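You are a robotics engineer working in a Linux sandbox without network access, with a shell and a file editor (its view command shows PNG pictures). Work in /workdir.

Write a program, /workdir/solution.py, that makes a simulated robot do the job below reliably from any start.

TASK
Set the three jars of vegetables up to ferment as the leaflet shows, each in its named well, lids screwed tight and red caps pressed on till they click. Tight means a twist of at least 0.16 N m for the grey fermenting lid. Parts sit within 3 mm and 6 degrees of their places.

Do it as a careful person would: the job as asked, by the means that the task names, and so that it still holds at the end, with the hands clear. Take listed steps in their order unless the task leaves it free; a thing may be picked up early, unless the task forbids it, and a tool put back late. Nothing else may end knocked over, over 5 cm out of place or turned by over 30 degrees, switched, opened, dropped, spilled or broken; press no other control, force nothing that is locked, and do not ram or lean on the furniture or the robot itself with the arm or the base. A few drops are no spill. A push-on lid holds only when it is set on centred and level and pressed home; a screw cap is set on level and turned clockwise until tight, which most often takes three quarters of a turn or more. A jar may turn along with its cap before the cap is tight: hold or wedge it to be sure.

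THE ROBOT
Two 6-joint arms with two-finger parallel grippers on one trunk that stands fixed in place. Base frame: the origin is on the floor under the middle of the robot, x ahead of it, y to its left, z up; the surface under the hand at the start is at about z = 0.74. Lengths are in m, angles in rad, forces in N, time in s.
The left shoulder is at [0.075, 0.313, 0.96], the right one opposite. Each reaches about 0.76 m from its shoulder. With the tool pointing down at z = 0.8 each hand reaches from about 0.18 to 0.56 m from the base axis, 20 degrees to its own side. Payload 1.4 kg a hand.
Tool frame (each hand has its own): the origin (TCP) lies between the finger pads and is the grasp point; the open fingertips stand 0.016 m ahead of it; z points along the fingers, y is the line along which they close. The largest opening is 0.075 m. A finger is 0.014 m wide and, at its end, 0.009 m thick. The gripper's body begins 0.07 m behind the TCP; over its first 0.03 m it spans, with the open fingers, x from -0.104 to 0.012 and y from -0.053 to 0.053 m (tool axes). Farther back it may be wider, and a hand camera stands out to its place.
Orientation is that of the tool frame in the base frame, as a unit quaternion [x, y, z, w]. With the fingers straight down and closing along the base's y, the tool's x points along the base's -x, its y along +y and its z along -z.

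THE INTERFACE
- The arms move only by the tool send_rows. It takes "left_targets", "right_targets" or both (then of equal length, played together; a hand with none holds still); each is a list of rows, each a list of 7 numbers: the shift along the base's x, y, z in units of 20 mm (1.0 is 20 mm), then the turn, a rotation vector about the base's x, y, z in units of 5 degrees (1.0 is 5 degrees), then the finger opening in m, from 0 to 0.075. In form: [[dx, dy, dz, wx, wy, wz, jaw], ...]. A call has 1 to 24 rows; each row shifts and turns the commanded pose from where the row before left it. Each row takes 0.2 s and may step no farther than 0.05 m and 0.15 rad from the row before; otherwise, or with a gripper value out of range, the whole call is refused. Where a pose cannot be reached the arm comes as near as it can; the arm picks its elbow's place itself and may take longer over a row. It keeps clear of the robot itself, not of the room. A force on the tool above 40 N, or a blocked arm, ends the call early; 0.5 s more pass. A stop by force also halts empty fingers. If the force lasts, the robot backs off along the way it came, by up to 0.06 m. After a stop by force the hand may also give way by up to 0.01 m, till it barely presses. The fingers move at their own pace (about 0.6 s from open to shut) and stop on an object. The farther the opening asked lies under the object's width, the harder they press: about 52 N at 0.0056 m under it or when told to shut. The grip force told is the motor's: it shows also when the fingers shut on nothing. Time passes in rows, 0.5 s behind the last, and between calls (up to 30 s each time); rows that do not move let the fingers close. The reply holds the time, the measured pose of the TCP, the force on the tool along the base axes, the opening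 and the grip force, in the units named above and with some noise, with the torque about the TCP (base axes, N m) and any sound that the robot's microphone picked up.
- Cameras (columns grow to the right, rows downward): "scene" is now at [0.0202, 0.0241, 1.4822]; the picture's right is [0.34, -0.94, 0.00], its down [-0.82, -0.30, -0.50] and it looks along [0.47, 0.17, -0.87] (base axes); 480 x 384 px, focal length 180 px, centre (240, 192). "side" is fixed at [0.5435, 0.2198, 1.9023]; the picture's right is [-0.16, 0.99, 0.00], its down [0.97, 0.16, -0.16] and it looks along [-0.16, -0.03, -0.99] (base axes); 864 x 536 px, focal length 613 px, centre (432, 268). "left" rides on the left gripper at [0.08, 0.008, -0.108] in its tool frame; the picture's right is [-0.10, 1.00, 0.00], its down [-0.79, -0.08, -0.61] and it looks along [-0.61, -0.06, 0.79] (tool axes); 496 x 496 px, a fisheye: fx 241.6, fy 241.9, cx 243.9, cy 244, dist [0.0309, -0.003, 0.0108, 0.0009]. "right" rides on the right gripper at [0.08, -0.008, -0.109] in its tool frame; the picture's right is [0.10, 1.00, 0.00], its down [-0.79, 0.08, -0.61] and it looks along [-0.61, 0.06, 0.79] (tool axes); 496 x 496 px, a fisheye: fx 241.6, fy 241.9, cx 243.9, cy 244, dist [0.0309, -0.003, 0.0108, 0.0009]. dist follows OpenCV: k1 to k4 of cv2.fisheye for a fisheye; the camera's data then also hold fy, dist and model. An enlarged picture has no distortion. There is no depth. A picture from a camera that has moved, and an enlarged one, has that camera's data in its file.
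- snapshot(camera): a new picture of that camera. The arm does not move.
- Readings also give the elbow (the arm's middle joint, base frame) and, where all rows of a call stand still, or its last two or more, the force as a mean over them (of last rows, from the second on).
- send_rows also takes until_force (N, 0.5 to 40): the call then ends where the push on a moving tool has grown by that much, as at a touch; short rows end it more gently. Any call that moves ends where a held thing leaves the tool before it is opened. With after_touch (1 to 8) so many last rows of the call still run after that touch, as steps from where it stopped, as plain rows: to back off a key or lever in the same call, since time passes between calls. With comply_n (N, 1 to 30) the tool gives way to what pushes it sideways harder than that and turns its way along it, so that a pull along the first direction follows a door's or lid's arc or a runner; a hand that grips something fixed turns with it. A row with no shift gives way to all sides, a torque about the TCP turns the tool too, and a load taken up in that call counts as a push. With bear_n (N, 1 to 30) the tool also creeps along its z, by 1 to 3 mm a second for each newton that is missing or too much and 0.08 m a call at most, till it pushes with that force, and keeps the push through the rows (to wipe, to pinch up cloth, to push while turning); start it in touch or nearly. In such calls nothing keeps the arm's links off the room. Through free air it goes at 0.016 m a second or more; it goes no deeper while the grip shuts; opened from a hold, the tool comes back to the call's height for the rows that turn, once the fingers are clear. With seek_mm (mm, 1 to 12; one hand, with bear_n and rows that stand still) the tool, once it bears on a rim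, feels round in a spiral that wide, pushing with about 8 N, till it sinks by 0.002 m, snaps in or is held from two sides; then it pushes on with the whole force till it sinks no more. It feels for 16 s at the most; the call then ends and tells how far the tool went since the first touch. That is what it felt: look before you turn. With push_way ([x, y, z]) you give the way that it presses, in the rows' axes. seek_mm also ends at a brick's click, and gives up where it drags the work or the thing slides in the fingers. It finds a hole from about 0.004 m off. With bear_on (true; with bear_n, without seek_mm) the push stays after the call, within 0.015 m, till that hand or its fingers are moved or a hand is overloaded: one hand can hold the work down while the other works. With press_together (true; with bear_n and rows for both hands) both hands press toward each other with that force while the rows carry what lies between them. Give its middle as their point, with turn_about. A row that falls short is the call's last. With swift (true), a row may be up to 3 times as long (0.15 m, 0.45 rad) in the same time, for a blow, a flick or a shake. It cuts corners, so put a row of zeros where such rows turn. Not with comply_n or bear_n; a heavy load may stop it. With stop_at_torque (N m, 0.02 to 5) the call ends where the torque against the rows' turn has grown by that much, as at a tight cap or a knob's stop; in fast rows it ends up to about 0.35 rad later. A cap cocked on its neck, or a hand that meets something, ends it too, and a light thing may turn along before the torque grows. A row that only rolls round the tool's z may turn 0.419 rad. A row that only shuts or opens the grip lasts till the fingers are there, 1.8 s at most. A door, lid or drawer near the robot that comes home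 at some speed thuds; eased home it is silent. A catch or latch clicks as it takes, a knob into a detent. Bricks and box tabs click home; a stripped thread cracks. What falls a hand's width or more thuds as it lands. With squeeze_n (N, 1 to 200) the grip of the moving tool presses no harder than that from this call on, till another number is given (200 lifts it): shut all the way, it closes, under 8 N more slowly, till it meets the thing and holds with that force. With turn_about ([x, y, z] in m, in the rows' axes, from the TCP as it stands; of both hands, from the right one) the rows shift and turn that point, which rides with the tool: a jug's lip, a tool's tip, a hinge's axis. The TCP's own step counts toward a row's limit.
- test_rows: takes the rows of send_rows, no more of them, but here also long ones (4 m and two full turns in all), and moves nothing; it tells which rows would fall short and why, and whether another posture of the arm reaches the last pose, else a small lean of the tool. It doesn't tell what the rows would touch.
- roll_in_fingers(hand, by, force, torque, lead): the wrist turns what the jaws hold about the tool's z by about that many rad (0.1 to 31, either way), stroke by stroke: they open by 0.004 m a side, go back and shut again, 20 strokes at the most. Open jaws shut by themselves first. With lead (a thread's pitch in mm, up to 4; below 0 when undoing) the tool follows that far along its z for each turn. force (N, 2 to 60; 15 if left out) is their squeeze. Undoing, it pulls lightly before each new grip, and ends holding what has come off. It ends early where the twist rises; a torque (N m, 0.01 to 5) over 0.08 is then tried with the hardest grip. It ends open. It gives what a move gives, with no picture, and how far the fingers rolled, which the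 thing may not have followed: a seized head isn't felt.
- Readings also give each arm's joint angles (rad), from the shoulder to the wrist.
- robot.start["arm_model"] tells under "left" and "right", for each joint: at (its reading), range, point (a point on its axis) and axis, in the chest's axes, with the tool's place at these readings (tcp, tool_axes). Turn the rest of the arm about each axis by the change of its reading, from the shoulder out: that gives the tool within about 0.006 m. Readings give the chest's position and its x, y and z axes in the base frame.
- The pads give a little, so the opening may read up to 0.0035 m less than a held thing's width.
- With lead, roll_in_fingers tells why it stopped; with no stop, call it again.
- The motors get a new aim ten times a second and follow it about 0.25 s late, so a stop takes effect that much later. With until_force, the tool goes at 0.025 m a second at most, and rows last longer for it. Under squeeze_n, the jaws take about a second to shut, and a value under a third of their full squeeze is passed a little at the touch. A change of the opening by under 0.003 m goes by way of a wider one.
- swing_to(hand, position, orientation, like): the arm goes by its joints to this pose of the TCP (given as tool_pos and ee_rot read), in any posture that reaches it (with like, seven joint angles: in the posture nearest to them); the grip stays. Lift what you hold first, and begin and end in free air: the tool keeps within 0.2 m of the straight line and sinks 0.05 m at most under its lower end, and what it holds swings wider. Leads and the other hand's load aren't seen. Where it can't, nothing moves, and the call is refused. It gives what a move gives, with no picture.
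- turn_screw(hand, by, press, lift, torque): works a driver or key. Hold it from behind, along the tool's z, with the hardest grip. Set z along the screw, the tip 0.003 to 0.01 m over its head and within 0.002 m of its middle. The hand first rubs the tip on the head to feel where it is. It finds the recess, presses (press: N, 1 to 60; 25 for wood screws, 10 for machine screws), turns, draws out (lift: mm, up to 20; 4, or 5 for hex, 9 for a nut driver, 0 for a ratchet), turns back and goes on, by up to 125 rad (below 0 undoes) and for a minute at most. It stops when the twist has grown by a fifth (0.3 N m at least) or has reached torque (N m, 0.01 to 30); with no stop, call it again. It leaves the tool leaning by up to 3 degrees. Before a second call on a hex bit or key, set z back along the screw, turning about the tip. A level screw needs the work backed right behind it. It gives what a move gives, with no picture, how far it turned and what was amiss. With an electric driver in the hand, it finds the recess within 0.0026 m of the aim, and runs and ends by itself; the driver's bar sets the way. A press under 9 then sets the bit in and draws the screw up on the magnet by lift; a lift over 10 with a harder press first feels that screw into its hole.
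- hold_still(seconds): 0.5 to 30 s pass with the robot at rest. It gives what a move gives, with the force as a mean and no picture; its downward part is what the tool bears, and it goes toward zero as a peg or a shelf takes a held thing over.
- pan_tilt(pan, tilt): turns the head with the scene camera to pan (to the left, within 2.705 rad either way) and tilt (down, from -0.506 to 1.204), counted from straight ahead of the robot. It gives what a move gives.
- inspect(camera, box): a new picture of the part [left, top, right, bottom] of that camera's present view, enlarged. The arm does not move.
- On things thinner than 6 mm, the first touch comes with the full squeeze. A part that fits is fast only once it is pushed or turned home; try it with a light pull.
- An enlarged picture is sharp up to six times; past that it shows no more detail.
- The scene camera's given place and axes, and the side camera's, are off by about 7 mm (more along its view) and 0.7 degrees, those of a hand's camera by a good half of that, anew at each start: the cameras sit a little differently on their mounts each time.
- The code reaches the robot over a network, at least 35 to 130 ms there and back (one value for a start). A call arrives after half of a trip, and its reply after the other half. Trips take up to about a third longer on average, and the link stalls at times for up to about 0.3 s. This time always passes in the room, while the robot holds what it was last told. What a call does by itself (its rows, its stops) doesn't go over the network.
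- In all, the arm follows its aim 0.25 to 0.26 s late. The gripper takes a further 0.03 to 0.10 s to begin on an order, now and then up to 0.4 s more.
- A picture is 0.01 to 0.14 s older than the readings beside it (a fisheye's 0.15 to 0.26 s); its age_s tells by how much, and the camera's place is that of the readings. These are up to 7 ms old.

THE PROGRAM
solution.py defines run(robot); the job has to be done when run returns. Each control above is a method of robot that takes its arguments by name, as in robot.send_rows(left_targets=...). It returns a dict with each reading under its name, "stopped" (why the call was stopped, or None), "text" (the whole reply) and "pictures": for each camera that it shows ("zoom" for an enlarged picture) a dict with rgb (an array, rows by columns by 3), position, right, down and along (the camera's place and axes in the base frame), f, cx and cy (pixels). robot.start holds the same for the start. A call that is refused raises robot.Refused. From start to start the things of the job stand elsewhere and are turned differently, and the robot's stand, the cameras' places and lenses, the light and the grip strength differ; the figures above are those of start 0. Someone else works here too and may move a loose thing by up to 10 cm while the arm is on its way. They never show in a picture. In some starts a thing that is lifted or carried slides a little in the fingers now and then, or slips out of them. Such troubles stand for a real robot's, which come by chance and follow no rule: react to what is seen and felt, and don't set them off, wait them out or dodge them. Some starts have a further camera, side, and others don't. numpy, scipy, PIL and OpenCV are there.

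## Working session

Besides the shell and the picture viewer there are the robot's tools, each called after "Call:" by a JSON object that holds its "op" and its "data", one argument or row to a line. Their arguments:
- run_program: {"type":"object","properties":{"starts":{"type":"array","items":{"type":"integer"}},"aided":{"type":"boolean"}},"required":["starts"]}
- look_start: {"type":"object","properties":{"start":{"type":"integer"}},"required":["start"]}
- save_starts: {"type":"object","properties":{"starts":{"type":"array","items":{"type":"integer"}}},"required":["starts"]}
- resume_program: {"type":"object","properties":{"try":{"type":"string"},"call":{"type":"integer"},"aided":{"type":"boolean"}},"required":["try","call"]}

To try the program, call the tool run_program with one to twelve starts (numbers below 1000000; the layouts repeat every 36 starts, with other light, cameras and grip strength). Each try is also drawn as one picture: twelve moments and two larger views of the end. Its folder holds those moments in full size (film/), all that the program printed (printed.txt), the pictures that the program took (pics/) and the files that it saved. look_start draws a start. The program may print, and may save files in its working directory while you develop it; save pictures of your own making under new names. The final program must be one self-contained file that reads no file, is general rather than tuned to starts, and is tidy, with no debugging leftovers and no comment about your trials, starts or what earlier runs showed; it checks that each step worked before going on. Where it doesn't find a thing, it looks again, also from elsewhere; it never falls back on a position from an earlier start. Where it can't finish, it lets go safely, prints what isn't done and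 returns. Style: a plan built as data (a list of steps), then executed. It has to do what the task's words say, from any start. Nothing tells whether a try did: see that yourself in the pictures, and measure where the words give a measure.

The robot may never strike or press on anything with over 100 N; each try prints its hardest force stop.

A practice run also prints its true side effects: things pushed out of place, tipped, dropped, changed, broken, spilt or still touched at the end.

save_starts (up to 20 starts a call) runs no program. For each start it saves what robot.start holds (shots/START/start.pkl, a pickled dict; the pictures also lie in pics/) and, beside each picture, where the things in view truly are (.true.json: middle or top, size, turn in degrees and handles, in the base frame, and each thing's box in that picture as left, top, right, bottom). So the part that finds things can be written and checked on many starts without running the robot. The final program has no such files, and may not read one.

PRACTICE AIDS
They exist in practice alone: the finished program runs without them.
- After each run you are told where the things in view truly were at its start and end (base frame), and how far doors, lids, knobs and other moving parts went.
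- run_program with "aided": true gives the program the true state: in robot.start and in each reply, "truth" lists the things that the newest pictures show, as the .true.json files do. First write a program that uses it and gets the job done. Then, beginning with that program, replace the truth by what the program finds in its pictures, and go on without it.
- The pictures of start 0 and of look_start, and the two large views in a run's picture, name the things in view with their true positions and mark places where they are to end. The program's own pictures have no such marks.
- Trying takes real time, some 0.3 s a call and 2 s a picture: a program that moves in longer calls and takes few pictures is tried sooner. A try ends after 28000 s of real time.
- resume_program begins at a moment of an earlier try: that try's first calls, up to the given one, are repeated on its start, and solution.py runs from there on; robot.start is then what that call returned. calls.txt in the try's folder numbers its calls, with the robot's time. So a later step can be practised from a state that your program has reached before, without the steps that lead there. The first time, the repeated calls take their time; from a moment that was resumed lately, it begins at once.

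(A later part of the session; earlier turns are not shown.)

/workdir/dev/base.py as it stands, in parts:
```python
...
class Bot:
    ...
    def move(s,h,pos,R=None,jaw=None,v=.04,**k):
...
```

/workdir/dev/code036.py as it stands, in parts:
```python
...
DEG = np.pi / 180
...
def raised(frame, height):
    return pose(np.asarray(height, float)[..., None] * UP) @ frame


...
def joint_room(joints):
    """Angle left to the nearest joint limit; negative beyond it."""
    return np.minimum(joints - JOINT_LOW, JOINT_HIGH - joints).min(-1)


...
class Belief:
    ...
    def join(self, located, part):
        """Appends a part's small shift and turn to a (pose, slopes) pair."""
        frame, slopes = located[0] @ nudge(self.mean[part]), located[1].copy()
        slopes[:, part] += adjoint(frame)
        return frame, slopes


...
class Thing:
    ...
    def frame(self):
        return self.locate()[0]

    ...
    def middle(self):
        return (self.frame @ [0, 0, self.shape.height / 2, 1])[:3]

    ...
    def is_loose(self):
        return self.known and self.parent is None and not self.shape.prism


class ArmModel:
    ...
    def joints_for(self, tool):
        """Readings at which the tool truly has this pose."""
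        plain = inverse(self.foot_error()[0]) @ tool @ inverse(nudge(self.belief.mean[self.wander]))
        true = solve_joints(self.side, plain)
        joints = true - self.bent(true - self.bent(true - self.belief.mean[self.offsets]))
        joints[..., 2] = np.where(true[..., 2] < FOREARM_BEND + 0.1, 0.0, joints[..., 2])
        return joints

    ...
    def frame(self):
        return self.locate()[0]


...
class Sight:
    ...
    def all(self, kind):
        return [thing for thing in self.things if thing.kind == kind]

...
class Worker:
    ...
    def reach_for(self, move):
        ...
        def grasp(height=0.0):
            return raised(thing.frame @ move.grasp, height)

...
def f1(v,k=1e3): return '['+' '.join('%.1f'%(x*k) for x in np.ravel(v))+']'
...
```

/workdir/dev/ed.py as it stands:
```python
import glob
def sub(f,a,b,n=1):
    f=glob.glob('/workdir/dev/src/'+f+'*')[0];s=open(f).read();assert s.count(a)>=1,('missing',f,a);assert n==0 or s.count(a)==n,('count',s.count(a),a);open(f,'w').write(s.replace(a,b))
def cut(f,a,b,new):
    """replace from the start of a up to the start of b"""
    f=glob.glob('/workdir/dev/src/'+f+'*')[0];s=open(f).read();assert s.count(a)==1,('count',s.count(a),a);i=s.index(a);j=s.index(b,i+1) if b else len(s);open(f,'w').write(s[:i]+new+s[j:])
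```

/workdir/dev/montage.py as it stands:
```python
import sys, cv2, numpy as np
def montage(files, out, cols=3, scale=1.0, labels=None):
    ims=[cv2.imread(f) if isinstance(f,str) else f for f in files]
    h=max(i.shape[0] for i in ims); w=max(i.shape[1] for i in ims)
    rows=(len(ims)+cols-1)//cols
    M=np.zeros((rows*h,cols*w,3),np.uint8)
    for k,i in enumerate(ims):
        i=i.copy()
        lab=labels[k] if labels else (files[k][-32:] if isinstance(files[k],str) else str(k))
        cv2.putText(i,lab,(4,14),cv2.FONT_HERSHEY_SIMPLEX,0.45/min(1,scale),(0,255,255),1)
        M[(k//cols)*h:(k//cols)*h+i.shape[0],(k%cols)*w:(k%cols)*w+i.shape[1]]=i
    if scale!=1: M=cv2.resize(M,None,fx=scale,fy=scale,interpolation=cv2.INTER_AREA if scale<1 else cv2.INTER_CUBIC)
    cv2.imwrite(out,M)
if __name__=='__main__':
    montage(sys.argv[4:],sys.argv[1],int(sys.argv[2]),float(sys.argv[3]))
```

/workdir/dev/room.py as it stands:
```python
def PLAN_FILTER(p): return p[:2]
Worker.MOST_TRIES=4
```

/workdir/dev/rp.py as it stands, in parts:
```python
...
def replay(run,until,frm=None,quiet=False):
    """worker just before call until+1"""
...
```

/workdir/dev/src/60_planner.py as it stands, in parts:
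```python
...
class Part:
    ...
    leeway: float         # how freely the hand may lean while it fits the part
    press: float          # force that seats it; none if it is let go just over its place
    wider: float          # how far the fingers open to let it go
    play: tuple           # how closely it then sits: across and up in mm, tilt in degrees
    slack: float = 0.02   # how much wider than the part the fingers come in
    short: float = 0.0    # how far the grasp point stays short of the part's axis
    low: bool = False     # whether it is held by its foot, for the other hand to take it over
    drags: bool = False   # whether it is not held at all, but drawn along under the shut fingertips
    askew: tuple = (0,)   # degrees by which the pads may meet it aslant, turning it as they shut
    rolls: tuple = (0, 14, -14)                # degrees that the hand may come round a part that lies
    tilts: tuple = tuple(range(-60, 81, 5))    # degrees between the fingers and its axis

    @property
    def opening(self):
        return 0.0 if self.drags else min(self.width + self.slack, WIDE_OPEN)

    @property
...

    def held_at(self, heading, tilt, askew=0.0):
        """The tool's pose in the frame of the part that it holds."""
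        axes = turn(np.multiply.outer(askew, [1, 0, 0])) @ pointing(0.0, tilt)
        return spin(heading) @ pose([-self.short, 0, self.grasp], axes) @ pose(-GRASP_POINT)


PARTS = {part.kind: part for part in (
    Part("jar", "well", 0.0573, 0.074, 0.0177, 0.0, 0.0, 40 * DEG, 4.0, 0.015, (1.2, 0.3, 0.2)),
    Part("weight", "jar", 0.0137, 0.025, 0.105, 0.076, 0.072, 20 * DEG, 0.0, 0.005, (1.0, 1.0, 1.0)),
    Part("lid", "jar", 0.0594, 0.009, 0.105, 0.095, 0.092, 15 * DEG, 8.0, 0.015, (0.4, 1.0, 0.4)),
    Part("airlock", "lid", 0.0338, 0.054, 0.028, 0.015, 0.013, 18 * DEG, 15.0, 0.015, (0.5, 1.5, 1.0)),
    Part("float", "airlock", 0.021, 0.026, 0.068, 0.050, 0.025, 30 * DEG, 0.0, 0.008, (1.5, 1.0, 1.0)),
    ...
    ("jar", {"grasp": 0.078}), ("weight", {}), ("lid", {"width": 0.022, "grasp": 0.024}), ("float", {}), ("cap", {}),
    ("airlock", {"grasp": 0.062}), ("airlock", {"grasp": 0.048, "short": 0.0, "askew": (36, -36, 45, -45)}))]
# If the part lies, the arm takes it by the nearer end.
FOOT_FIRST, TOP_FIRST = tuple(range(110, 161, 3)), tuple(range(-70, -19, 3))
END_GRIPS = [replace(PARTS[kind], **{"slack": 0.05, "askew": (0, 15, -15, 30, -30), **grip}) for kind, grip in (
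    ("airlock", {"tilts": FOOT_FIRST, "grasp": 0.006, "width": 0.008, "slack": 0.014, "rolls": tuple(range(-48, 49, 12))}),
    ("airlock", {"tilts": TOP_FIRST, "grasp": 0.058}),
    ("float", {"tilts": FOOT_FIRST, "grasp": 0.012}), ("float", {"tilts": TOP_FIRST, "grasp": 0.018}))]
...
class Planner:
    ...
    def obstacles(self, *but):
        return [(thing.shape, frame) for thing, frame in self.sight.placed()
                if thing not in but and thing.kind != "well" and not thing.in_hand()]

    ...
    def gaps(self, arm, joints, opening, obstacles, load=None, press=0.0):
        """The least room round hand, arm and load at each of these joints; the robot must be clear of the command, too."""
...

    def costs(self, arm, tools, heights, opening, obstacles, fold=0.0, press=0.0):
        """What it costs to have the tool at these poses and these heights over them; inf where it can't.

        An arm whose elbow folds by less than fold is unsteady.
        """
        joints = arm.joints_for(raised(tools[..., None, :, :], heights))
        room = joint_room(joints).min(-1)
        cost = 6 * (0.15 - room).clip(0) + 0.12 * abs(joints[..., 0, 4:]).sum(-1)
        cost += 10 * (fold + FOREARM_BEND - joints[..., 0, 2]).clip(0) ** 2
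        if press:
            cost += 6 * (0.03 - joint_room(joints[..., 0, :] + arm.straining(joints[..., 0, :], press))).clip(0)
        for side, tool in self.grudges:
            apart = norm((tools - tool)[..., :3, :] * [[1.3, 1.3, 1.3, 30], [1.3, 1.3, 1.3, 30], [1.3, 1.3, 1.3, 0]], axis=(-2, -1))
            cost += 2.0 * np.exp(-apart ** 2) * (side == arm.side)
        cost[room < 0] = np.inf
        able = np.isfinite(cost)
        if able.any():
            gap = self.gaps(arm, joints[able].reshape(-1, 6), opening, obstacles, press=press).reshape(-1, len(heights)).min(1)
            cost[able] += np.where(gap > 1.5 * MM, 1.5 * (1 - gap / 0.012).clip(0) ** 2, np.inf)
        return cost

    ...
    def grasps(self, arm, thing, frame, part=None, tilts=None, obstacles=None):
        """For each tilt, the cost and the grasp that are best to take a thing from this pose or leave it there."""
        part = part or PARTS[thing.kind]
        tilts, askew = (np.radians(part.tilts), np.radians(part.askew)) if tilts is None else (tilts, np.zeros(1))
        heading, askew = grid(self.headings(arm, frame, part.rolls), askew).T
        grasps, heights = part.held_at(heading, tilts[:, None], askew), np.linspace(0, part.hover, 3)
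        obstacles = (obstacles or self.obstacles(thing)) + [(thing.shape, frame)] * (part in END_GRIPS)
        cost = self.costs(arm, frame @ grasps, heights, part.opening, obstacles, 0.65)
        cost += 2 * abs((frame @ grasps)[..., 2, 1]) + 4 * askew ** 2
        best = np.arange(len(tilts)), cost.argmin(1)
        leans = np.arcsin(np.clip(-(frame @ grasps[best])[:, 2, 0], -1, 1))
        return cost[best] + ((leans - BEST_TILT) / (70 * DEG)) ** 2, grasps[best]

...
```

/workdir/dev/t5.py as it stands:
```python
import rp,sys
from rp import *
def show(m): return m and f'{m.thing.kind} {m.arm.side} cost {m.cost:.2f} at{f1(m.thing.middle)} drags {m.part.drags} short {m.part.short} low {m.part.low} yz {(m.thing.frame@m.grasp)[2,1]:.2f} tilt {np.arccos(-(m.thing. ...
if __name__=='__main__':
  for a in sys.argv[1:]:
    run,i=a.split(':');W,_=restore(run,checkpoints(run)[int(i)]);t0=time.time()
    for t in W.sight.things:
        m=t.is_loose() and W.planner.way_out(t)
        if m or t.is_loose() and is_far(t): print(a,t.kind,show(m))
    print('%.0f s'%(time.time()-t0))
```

```bash
cd /workdir/runs && for s in 4 8 13 16; do echo == $s; grep -E 'TRIAL|PRINT|grip .*\(0.0,\)' 037_start$s/log.txt | cut -c1-120; done; awk '/TRIAL try/{c++} c>=1' 037_start13/log.txt | sed -n '1,60p' | cut -c1-150
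```

```text
== 4
TRIAL try 0.008
  grip 26 (0.0,) -> 31.6 f 53.7 moved[1.1 -1.1 -0.3]
  grip 29 (0.0,) -> 31.6 f 53.4 moved[0.5 0.1 1.0]
TRIAL held 0.008 31.6 -> 31.6
TRIAL try 0.011
  grip 47 (0.0,) -> 31.3 f 54.2 moved[0.2 -0.4 -0.2]
  grip 50 (0.0,) -> 31.3 f 53.6 moved[0.2 -0.1 0.9]
TRIAL held 0.011 31.3 -> 31.3
TRIAL try 0.014
  grip 67 (0.0,) -> 0.1 f 41.5 moved[0.9 0.0 1.1]
PRINT trial: the fingers shut to 0.0001 m on the airlock
TRIAL try 0.008
  grip 97 (0.0,) -> 32.5 f 53.4 moved[-0.1 -0.1 0.0]
  grip 100 (0.0,) -> 32.5 f 54.0 moved[0.4 0.1 1.2]
TRIAL held 0.008 32.5 -> 32.5
TRIAL try 0.011
  grip 117 (0.0,) -> 0.0 f 41.8 moved[0.5 -0.4 0.1]
PRINT trial: the fingers shut to 0.0000 m on the airlock
TRIAL try 0.008
  grip 140 (0.0,) -> 31.6 f 54.2 moved[-0.2 -0.3 -0.3]
  grip 143 (0.0,) -> 31.6 f 54.1 moved[0.1 0.1 0.4]
TRIAL held 0.008 31.6 -> 31.6
TRIAL try 0.011
  grip 162 (0.0,) -> 30.6 f 52.8 moved[0.9 0.4 0.8]
  grip 165 (0.0,) -> 30.6 f 53.1 moved[0.3 0.0 0.6]
TRIAL held 0.011 30.6 -> 30.6
TRIAL try 0.014
  grip 182 (0.0,) -> 0.6 f 42.1 moved[1.1 -0.3 0.4]
PRINT trial: the fingers shut to 0.0006 m on the airlock
== 8
TRIAL try 0.008
  grip 27 (0.0,) -> 31.8 f 51.1 moved[-0.6 -0.1 0.1]
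  grip 30 (0.0,) -> 31.8 f 50.6 moved[-0.0 0.6 0.6]
TRIAL held 0.008 31.8 -> 31.8
TRIAL try 0.011
  grip 51 (0.0,) -> 31.8 f 51.0 moved[0.1 -0.1 0.4]
  grip 54 (0.0,) -> 31.8 f 51.0 moved[0.2 0.0 0.4]
TRIAL held 0.011 31.8 -> 31.8
TRIAL try 0.014
  grip 70 (0.0,) -> 0.1 f 37.9 moved[-0.2 -0.6 0.3]
PRINT trial: the fingers shut to 0.0001 m on the airlock
TRIAL try 0.008
  grip 92 (0.0,) -> 31.9 f 51.0 moved[-0.7 0.6 -0.1]
  grip 95 (0.0,) -> 31.9 f 51.1 moved[0.2 0.1 0.5]
TRIAL held 0.008 31.9 -> 31.9
TRIAL try 0.011
  grip 111 (0.0,) -> 31.4 f 51.2 moved[-0.0 -0.2 0.5]
  grip 114 (0.0,) -> 31.4 f 51.1 moved[0.3 0.3 0.3]
TRIAL held 0.011 31.4 -> 31.4
TRIAL try 0.014
  grip 131 (0.0,) -> 0.0 f 36.0 moved[0.4 0.3 0.7]
PRINT trial: the fingers shut to 0.0000 m on the airlock
TRIAL try 0.008
  grip 157 (0.0,) -> 31.5 f 50.7 moved[-0.3 0.3 -0.1]
  grip 160 (0.0,) -> 31.5 f 51.4 moved[0.1 0.4 0.8]
TRIAL held 0.008 31.5 -> 31.5
TRIAL try 0.011
PRINT trial: one jar is not where it was
== 13
TRIAL try 0.008
  grip 30 (0.0,) -> 31.4 f 59.9 moved[0.0 0.2 -0.0]
  grip 33 (0.0,) -> 31.4 f 60.2 moved[0.3 0.1 0.4]
TRIAL held 0.008 31.4 -> 31.4
TRIAL try 0.011
  grip 57 (0.0,) -> 28.8 f 58.7 moved[0.2 -1.2 0.8]
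  grip 60 (0.0,) -> 28.7 f 57.7 moved[-0.3 -0.2 1.0]
TRIAL held 0.011 28.8 -> 28.7
TRIAL try 0.014
  grip 82 (0.0,) -> 28.7 f 59.9 moved[-0.2 -0.2 -0.4]
PRINT trial: the fingers shut to 0.0287 m on the airlock
TRIAL try 0.008
  grip 101 (0.0,) -> 31.3 f 59.4 moved[-0.9 -0.1 0.2]
  grip 104 (0.0,) -> 31.3 f 59.3 moved[1.0 0.1 0.8]
TRIAL held 0.008 31.3 -> 31.3
TRIAL try 0.011
  grip 121 (0.0,) -> 29.1 f 60.1 moved[0.6 -0.2 0.5]
  grip 124 (0.0,) -> 29.1 f 59.8 moved[0.2 0.1 0.5]
TRIAL held 0.011 29.1 -> 29.1
TRIAL try 0.014
  grip 141 (0.0,) -> 28.7 f 58.5 moved[0.5 1.5 1.1]
PRINT trial: the fingers shut to 0.0287 m on the airlock
TRIAL try 0.008
  grip 163 (0.0,) -> 30.2 f 57.8 moved[1.7 -0.2 0.2]
  grip 166 (0.0,) -> 30.2 f 57.8 moved[0.1 -0.0 0.2]
TRIAL held 0.008 30.2 -> 30.2
TRIAL try 0.011
  grip 189 (0.0,) -> 0.2 f 46.4 moved[-0.5 -0.2 0.1]
PRINT trial: the fingers shut to 0.0002 m on the airlock
== 16
TRIAL try 0.008
  grip 25 (0.0,) -> 31.7 f 58.0 moved[-0.4 -0.3 0.2]
  grip 28 (0.0,) -> 31.7 f 57.8 moved[0.3 0.1 0.8]
TRIAL held 0.008 31.7 -> 31.7
TRIAL try 0.011
  grip 44 (0.0,) -> 31.4 f 57.6 moved[-0.6 0.2 -0.1]
  grip 47 (0.0,) -> 31.4 f 57.4 moved[0.1 0.1 0.8]
TRIAL held 0.011 31.4 -> 31.4
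TRIAL try 0.014
  grip 64 (0.0,) -> 0.0 f 39.5 moved[-0.3 0.8 -0.0]
PRINT trial: the fingers shut to 0.0000 m on the airlock
TRIAL try 0.008
  grip 90 (0.0,) -> 31.6 f 58.5 moved[0.8 0.5 1.0]
  grip 93 (0.0,) -> 31.5 f 57.7 moved[-0.1 0.0 0.4]
TRIAL held 0.008 31.6 -> 31.5
TRIAL try 0.011
  grip 111 (0.0,) -> 0.1 f 44.3 moved[0.1 0.2 -1.1]
PRINT trial: the fingers shut to 0.0001 m on the airlock
TRIAL try 0.008
PRINT trial: one airlock is not where it was
TRIAL try 0.008
PICK airlock right at[509.2 -152.1 774.0] cost 0.51 tilt 64 short 0.008 place False
  drv 15 r n26 at[436.3 -49.6 948.5] miss[-2.3 4.2 0.3] F[-3.8 -2.3 -1.5] Tz -0.03 w 74.8  
  look 17 sta:0.96 cap:1.00 cap:0.97 cap:0.95 flo:1.00 flo:0.99 wei:0.70 wel:0.99 wel:1.00 air:0.77 air:0.74 air:0.79 
  drv 19 r n29 at[491.3 -161.0 945.4] miss[-1.9 -3.9 -2.5] F[2.6 0.5 0.9] Tz 0.01 w 54.1  
  look 21 flo:1.00 flo:0.93 lid:0.77 air:0.75 air:0.70 
  drv 22 r n9 at[494.5 -155.8 847.1] miss[0.7 -0.4 -0.8] F[-0.9 -0.9 0.3] Tz 0.06 w 54.1  
  look 23 cap:0.99[-2.0 0.9 2.9] flo:0.99 flo:0.69 lid:0.89 air:0.85 air:0.71 air:0.59 
  look 24 air:0.67[-0.6 -0.3 -0.9]  air-true[-9.2 -7.3 -0.3] lean 0.1/0
  RESTS 25 airlock False now 458@0/0.81 | 101@90/0.46 60@180/0.33 497@0/0.81 true tilt 0
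  drv 26 r n2 at[494.6 -154.7 848.6] miss[0.7 0.2 1.1] F[1.6 0.2 -2.2] Tz -0.02 w 54.1  
  drv 27 r n8 at[493.5 -154.2 810.1] miss[-0.3 0.4 0.4] F[1.4 -0.6 1.7] Tz 0.03 w 54.1  
  look 28 air:0.71[-0.1 0.3 0.5]  air-true[-9.2 -7.2 -0.3] lean 0.1/0
  drv 29 r n1 at[493.3 -155.0 806.9] miss[-0.6 -0.2 -0.7] F[-1.0 0.0 1.7] Tz 0.01 w 54.1  
  grip 30 (0.0,) -> 31.4 f 59.9 moved[0.0 0.2 -0.0]
  drv 31 r n6 at[493.8 -154.8 836.7] miss[0.6 -0.2 -0.3] F[0.8 -0.1 -1.9] Tz -0.01 w 31.4  
  grip 33 (0.0,) -> 31.4 f 60.2 moved[0.3 0.1 0.4]
  look 34 air:0.72[-0.9 -0.8 -0.2]  air*-true[-9.1 -7.7 0.7] lean 0.2/0
TRIAL held 0.008 31.4 -> 31.4
  drv 35 r n6 at[495.0 -154.4 862.7] miss[0.3 0.4 0.6] F[-0.1 0.2 -2.4] Tz 0.04 w 31.4  
  drv 36 r n5 at[491.3 -156.8 826.1] miss[-0.7 0.5 -1.3] F[-1.0 -0.1 1.4] Tz -0.00 w 31.4  
  look 37 cap:0.99 flo:0.98 flo:0.74 lid:0.60 air:0.71 air:0.81 air:0.61 
  look 38 air:0.68[-0.0 0.1 -0.0]  air*-true[-9.6 -7.9 -0.0] lean 0.4/1
  drv 39 r n5 at[492.3 -157.7 811.7] miss[0.0 -0.3 0.4] F[-0.5 -0.6 1.2] Tz 0.01 w 31.4  
  drv 40 r n2 at[492.7 -157.4 807.3] miss[-0.2 0.1 1.0] F[-1.3 0.1 2.2] Tz -0.01 w 31.4 p0  foot 740.0 true 520 -145 774 53 0
  grip 41 (0.0538,) -> 54.1 f 0.0 moved[0.5 0.3 -0.2]
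  drv 42 r n8 at[494.0 -157.4 849.5] miss[0.7 -0.2 2.3] F[0.8 -0.1 -1.2] Tz 0.00 w 54.1  
  look 43 air:0.83[0.9 0.4 0.3]  air-true[-10.4 -7.2 0.0] lean 0.0/0
TRIAL try 0.011
PICK airlock left at[509.6 -152.2 774.0] cost 0.51 tilt 64 short 0.011 place False
  drv 45 r n40 at[93.3 -618.1 1020.4] miss[-0.1 -1.3 -0.7] F[0.3 -0.1 -1.7] Tz 0.03 w 54.1  
  drv 46 l n21 at[354.9 229.0 953.8] miss[-0.6 1.0 1.8] F[1.7 -0.6 0.8] Tz -0.01 w 74.9  
  look 48 sta:0.80 wei:0.82 lid:0.85 wei:0.62 cap:0.92 lid:0.81 flo:0.98 cap:0.89 wel:1.00 wel:0.99 wel:0.95 jar:0.64 jar:0.75 air:0.56 
  drv 49 l n23 at[495.2 -136.1 947.6] miss[0.2 1.2 -0.2] F[-1.3 1.6 0.2] Tz -0.01 w 54.0  
  look 50 air:0.87 air:0.75 
  drv 51 l n7 at[495.6 -136.8 847.9] miss[0.7 0.3 0.1] F[0.3 0.4 1.9] Tz -0.05 w 54.0  
  look 52 air:0.72 air:0.70 
  look 53 air:0.71[0.4 -0.4 -0.7]  air-true[-10.4 -7.0 -0.1] lean 0.0/0
  drv 54 l n6 at[495.2 -136.8 809.6] miss[0.3 0.3 -0.1] F[-0.2 -0.7 1.3] Tz 0.06 w 54.0  
  look 55 air:0.71[1.1 0.9 0.0]  air-true[-10.3 -7.0 -0.1] lean 0.0/0
  drv 56 l n1 at[495.3 -136.5 807.2] miss[0.4 0.6 -0.6] F[-2.0 1.7 0.9] Tz 0.00 w 54.0  
  grip 57 (0.0,) -> 28.8 f 58.7 moved[0.2 -1.2 0.8]
  drv 58 l n5 at[495.7 -138.8 836.6] miss[0.1 -1.2 -1.3] F[0.1 0.7 -2.6] Tz 0.01 w 28.8  
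  grip 60 (0.0,) -> 28.7 f 57.7 moved[-0.3 -0.2 1.0]
  look 61 air:0.63[0.7 -1.2 0.8]  air*-true[-11.2 -8.0 2.1] lean 0.1/1
TRIAL held 0.011 28.8 -> 28.7
  drv 62 l n5 at[495.2 -140.8 861.5] miss[-0.2 -1.4 -0.8] F[0.5 0.0 -1.5] Tz -0.02 w 28.7  
  look 63 air:MISS  air*-true[-11.5 -8.7 1.6] lean 0.2/1
  look 64 air:MISS  air*-true[-11.4 -7.7 1.7] lean 0.2/1
  drv 65 l n4 at[494.8 -137.7 828.5] miss[-0.7 0.2 0.5] F[-0.8 0.5 1.8] Tz 0.04 w 28.7  
  look 66 cap:1.00 air:0.54 air:0.76 
  look 67 air:0.64[1.8 -2.1 -0.4]  air*-true[-10.5 -6.5 0.2] lean 1.0/1
  drv 68 l n5 at[493.8 -137.1 811.0] miss[-1.0 0.0 0.1] F[-0.8 0.5 1.7] Tz 0.00 w 28.7  
  drv 69 l n2 at[494.1 -137.6 807.3] miss[-0.0 -0.3 1.3] F[-2.4 2.9 1.2] Tz 0.03 w 28.7 p0  foot 740.3 true 520 -146 774 47 1
  grip 70 (0.0497,) -> 49.7 f 0.1 moved[0.3 -0.6 0.6]
  drv 71 l n6 at[494.9 -139.4 848.3] miss[0.3 -1.3 0.5] F[-1.1 0.2 -1.6] Tz -0.02 w 49.7  
  look 72 air:0.76[-0.1 0.0 0.5]  air-true[-10.4 -7.2 0.2] lean 0.0/0
TRIAL try 0.014
PICK airlock right at[508.6 -153.2 774.2] cost 0.51 tilt 64 short 0.014 place False
  drv 74 l n39 at[91.1 612.7 1019.2] miss[-2.6 1.7 0.8] F[0.9 2.4 1.3] Tz 0.01 w 49.7  
```

```bash
cd /workdir/dev && cat > w10.py <<'E'
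from rp import *
for a in sys.argv[1:]:
    run,n=a.split(':');W=replay(run,int(n),quiet=True);arm=W.arms['right'];P=W.planner
    t=max(W.sight.all('airlock'),key=lambda t:t.middle[0]);print(a,f1(t.middle),f1(t.frame[:3,2],1))
    obs=P.obstacles(t)
    for askew in (0,8):
      for grasp in (.064,.066,.068,.07):
        row=[]
        for short in (0.002,.004,.006,.008):
            g=replace(PARTS['airlock'],short=short,grasp=grasp,askew=(askew,-askew),tilts=tuple(np.arange(55,90,.5)))
            c,G=P.grasps(arm,t,t.frame,g,None,obs)
            if np.isfinite(c.min()):
                T=t.frame@G[c.argmin()];j=arm.joints_for(T);row.append('%.2f t%.0f r%.2f g%.1f'%(c.min(),np.arccos(-T[2,2])/DEG,joint_room(j),P.gaps(arm,j[None],g.opening,obs)[0]*1e3))
            else: row.append('--'.center(19))
        print('  askew',askew,grasp,' | '.join(row))
E
python w10.py 036_start9:69 036_start81:68 036_start117:71
```

```text
036_start9:69 [799.3 -187.4 774.1] [0.0 0.0 1.0]
  askew 0 0.064          --         |          --         | 3.01 t68 r0.01 g2.4 | 2.56 t67 r0.03 g3.7
  askew 0 0.066          --         | 3.13 t69 r0.02 g1.6 | 2.63 t68 r0.01 g4.4 | 2.23 t68 r0.05 g4.4
  askew 0 0.068          --         | 2.72 t69 r0.02 g3.6 | 2.30 t68 r0.04 g5.0 | 1.93 t68 r0.07 g5.0
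  askew 0 0.07 2.81 t69 r0.00 g4.3 | 2.39 t69 r0.04 g4.3 | 2.00 t69 r0.06 g5.6 | 1.66 t69 r0.09 g5.7
  askew 8 0.064          --         |          --         | 3.13 t68 r0.01 g3.9 | 2.71 t68 r0.04 g3.9
  askew 8 0.066          --         | 3.22 t69 r0.01 g3.3 | 2.78 t68 r0.03 g4.6 | 2.40 t68 r0.05 g5.9
  askew 8 0.068 3.34 t70 r0.01 g2.6 | 2.87 t69 r0.01 g5.3 | 2.47 t69 r0.05 g5.3 | 2.12 t68 r0.07 g6.6
  askew 8 0.07 2.96 t70 r0.02 g4.6 | 2.56 t69 r0.03 g5.9 | 2.19 t69 r0.07 g5.9 | 1.87 t69 r0.09 g7.3
036_start81:68 [795.1 -186.3 774.1] [0.0 0.0 1.0]
  askew 0 0.064          --         |          --         | 2.94 t68 r0.01 g2.5 | 2.50 t67 r0.03 g3.9
  askew 0 0.066          --         | 3.06 t69 r0.02 g1.8 | 2.57 t68 r0.02 g4.5 | 2.19 t68 r0.05 g4.5
  askew 0 0.068 3.12 t69 r0.00 g2.5 | 2.66 t69 r0.02 g3.8 | 2.26 t68 r0.04 g5.2 | 1.91 t68 r0.07 g5.2
  askew 0 0.07 2.75 t69 r0.00 g4.5 | 2.35 t69 r0.02 g5.8 | 1.97 t69 r0.06 g5.8 | 1.65 t69 r0.09 g5.8
  askew 8 0.064          --         |          --         | 3.07 t68 r0.01 g4.2 | 2.67 t67 r0.03 g5.5
  askew 8 0.066          --         | 3.16 t69 r0.01 g3.5 | 2.74 t68 r0.03 g4.8 | 2.37 t68 r0.05 g6.2
  askew 8 0.068 3.28 t70 r0.01 g2.8 | 2.83 t69 r0.01 g5.5 | 2.44 t69 r0.05 g5.5 | 2.11 t68 r0.07 g6.8
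  askew 8 0.07 2.91 t70 r0.02 g4.8 | 2.53 t69 r0.03 g6.1 | 2.17 t69 r0.07 g6.1 | 1.87 t69 r0.09 g7.5
036_start117:71 [796.4 -180.3 774.1] [0.0 0.0 1.0]
  askew 0 0.064          --         |          --         | 3.08 t68 r0.00 g2.6 | 2.63 t67 r0.02 g4.0
  askew 0 0.066          --         | 3.20 t69 r0.01 g1.9 | 2.71 t68 r0.00 g4.6 | 2.31 t68 r0.04 g4.6
  askew 0 0.068          --         | 2.80 t69 r0.01 g3.9 | 2.39 t68 r0.02 g5.3 | 2.02 t68 r0.06 g5.3
  askew 0 0.07 2.91 t70 r0.01 g3.2 | 2.47 t69 r0.03 g4.6 | 2.09 t69 r0.05 g5.9 | 1.75 t69 r0.08 g5.9
  askew 8 0.064          --         |          --         | 3.22 t68 r0.02 g2.9 | 2.79 t68 r0.03 g4.2
  askew 8 0.066          --         | 3.34 t69 r0.02 g2.2 | 2.86 t68 r0.02 g4.9 | 2.48 t68 r0.05 g4.9
  askew 8 0.068 3.40 t70 r0.00 g2.8 | 2.95 t69 r0.02 g4.2 | 2.56 t69 r0.04 g5.5 | 2.21 t69 r0.07 g5.5
  askew 8 0.07 3.04 t70 r0.00 g4.8 | 2.64 t70 r0.04 g4.9 | 2.28 t69 r0.06 g6.2 | 1.96 t69 r0.09 g6.2
```

```bash
cd /workdir/dev && cat > /tmp/e.py <<'E'
from ed import *
sub('60','''    askew: tuple = (0,)   # degrees''','''    endwise: bool = False  # whether the hand comes at it along the fingers, not from above
    askew: tuple = (0,)   # degrees''')
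sub('60','''    def held_at(self, heading, tilt, askew=0.0):''','''    def backed(self, tool, distance):
        """A grasping pose, drawn back the way that the hand comes."""
        return tool @ raised(np.eye(4), -distance) if self.endwise else raised(tool, distance)

    def held_at(self, heading, tilt, askew=0.0):''')
sub('60','''    ("airlock", {"grasp": 0.062}), ("airlock", {"grasp": 0.048, "short": 0.0, "askew": (36, -36, 45, -45)}))]''',
'''    ("airlock", {"grasp": 0.067, "short": 0.006, "tilts": tuple(np.arange(50, 76, 0.75))}),
    ("airlock", {"grasp": 0.052, "short": -0.005, "slack": 0.03, "askew": (36, -36)}))]''')
sub('60','''**{"slack": 0.05, "askew": (0, 15, -15, 30, -30), **grip})''','''**{"endwise": True, "slack": 0.05, "askew": (0, 15, -15, 30, -30), **grip})''')
sub('60','''obstacles, fold=0.0, press=0.0):''','''obstacles, fold=0.0, press=0.0, backed=raised):''')
sub('60','''joints = arm.joints_for(raised(tools[..., None, :, :], heights))''','''joints = arm.joints_for(backed(tools[..., None, :, :], heights))''')
sub('60','''* (part in END_GRIPS)
        cost = self.costs(arm, frame @ grasps, heights, part.opening, obstacles, 0.65)''','''* part.endwise
        cost = self.costs(arm, frame @ grasps, heights, part.opening, obstacles, 0.65, backed=part.backed)''')
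sub('70','''return raised(thing.frame @ move.grasp, height)''','''return part.backed(thing.frame @ move.grasp, height)''')
E
PYTHONPATH=. python /tmp/e.py; cat > w9.py <<'E'
from t5 import *
for a in sys.argv[1:]:
    run,n=a.split(':');W=replay(run,int(n),quiet=True);arm=W.arms['right'];P=W.planner
    t=max(W.sight.all('airlock'),key=lambda t:t.middle[0]);print(a,f1(t.middle),f1(t.frame[:3,2],1))
    for only in (0,1):
      obs=P.obstacles(t) if not only else P.obstacles(*[x for x in W.sight.things if x.is_loose()])
      for slack in(.014,.018,.024):
        for grasp in (.004,.006,.008):
            g=replace(END_GRIPS[0],slack=slack,grasp=grasp);c,G=P.grasps(arm,t,t.frame,g,None,obs);T=t.frame@G[c.argmin()];j=arm.joints_for(T)
            print('  ',only,slack,grasp,'%.2f'%c.min(),'yz %.2f tilt %.0f askew %.0f'%(T[2,1],np.arccos(-T[2,2])/DEG,np.arcsin(G[c.argmin()][2,1])/DEG),'room %.2f'%joint_room(j),'gap',f1(P.gaps(arm,j[None],g.opening,obs)),f1(P.gaps(arm,j[None],g.opening,[(t.shape,t.frame)])))
E
python w9.py 036_start58:58 036_start130:48
```

```text
make room: the right arm did not get where it should
036_start58:58 [766.9 -145.3 757.2] [0.8 -0.5 0.0]
   0 0.014 0.004 2.29 yz 0.74 tilt 57 askew 0 room 0.23 gap [5.6] [4.1]
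   0 0.014 0.006 2.44 yz 0.74 tilt 58 askew 0 room 0.27 gap [4.5] [3.2]
   0 0.014 0.008 2.61 yz 0.74 tilt 60 askew 0 room 0.31 gap [3.4] [2.4]
   0 0.018 0.004 3.18 yz 0.59 tilt 52 askew 0 room 0.05 gap [3.4] [6.5]
   0 0.018 0.006 2.87 yz 0.59 tilt 54 askew 0 room 0.11 gap [2.2] [5.3]
   0 0.018 0.008 2.87 yz 0.59 tilt 54 askew 0 room 0.09 gap [3.2] [3.3]
   0 0.024 0.004 inf yz 0.74 tilt 129 askew 0 room -0.63 gap [-57.4] [-57.4]
   0 0.024 0.006 inf yz 0.74 tilt 129 askew 0 room -0.63 gap [-56.7] [-56.7]
   0 0.024 0.008 inf yz 0.74 tilt 129 askew 0 room -0.63 gap [-56.1] [-56.1]
   1 0.014 0.004 1.77 yz 0.59 tilt 57 askew 0 room 0.19 gap [6.7] [7.0]
   1 0.014 0.006 1.96 yz 0.59 tilt 57 askew 0 room 0.17 gap [7.8] [5.4]
   1 0.014 0.008 2.25 yz 0.59 tilt 59 askew 0 room 0.20 gap [5.6] [3.4]
   1 0.018 0.004 1.77 yz 0.59 tilt 57 askew 0 room 0.19 gap [6.7] [7.4]
   1 0.018 0.006 1.96 yz 0.59 tilt 57 askew 0 room 0.17 gap [7.8] [5.4]
   1 0.018 0.008 2.25 yz 0.59 tilt 59 askew 0 room 0.20 gap [5.6] [3.4]
   1 0.024 0.004 inf yz 0.74 tilt 129 askew 0 room -0.63 gap [-57.4] [-57.4]
   1 0.024 0.006 inf yz 0.74 tilt 129 askew 0 room -0.63 gap [-56.7] [-56.7]
   1 0.024 0.008 inf yz 0.74 tilt 129 askew 0 room -0.63 gap [-56.1] [-56.1]
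make room: the right arm did not get where it should
036_start130:48 [770.4 -154.9 757.1] [0.8 -0.6 0.0]
   0 0.014 0.004 2.28 yz 0.74 tilt 57 askew 0 room 0.25 gap [5.4] [4.1]
   0 0.014 0.006 2.44 yz 0.74 tilt 58 askew 0 room 0.29 gap [4.4] [3.2]
   0 0.014 0.008 2.61 yz 0.74 tilt 60 askew 0 room 0.33 gap [3.3] [2.4]
   0 0.018 0.004 2.91 yz 0.59 tilt 52 askew 0 room 0.08 gap [3.3] [6.5]
   0 0.018 0.006 2.67 yz 0.59 tilt 54 askew 0 room 0.14 gap [2.1] [5.3]
   0 0.018 0.008 2.64 yz 0.59 tilt 54 askew 0 room 0.11 gap [3.2] [3.3]
   0 0.024 0.004 inf yz 0.74 tilt 129 askew 0 room -0.63 gap [-58.7] [-58.7]
   0 0.024 0.006 inf yz 0.74 tilt 129 askew 0 room -0.63 gap [-58.1] [-58.1]
   0 0.024 0.008 inf yz 0.74 tilt 129 askew 0 room -0.63 gap [-57.4] [-57.4]
   1 0.014 0.004 1.77 yz 0.59 tilt 57 askew 0 room 0.21 gap [6.4] [7.0]
   1 0.014 0.006 1.93 yz 0.59 tilt 57 askew 0 room 0.20 gap [7.5] [5.4]
   1 0.014 0.008 2.23 yz 0.59 tilt 59 askew 0 room 0.23 gap [5.3] [3.4]
   1 0.018 0.004 1.75 yz 0.59 tilt 54 askew 0 room 0.16 gap [9.3] [7.2]
   1 0.018 0.006 1.93 yz 0.59 tilt 57 askew 0 room 0.20 gap [7.5] [5.4]
   1 0.018 0.008 2.23 yz 0.59 tilt 59 askew 0 room 0.23 gap [5.3] [3.4]
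   1 0.024 0.004 inf yz 0.74 tilt 129 askew 0 room -0.63 gap [-58.7] [-58.7]
   1 0.024 0.006 inf yz 0.74 tilt 129 askew 0 room -0.63 gap [-58.1] [-58.1]
   1 0.024 0.008 inf yz 0.74 tilt 129 askew 0 room -0.63 gap [-57.4] [-57.4]
```

```bash
cd /workdir/dev && sed -i 's/"grasp": 0.006, "width": 0.008, "slack": 0.014/"grasp": 0.005, "width": 0.008, "slack": 0.015/' src/60_planner.py && python build.py dev room.py && cp ../solution.py code038.py
```

```text
2659 lines
```

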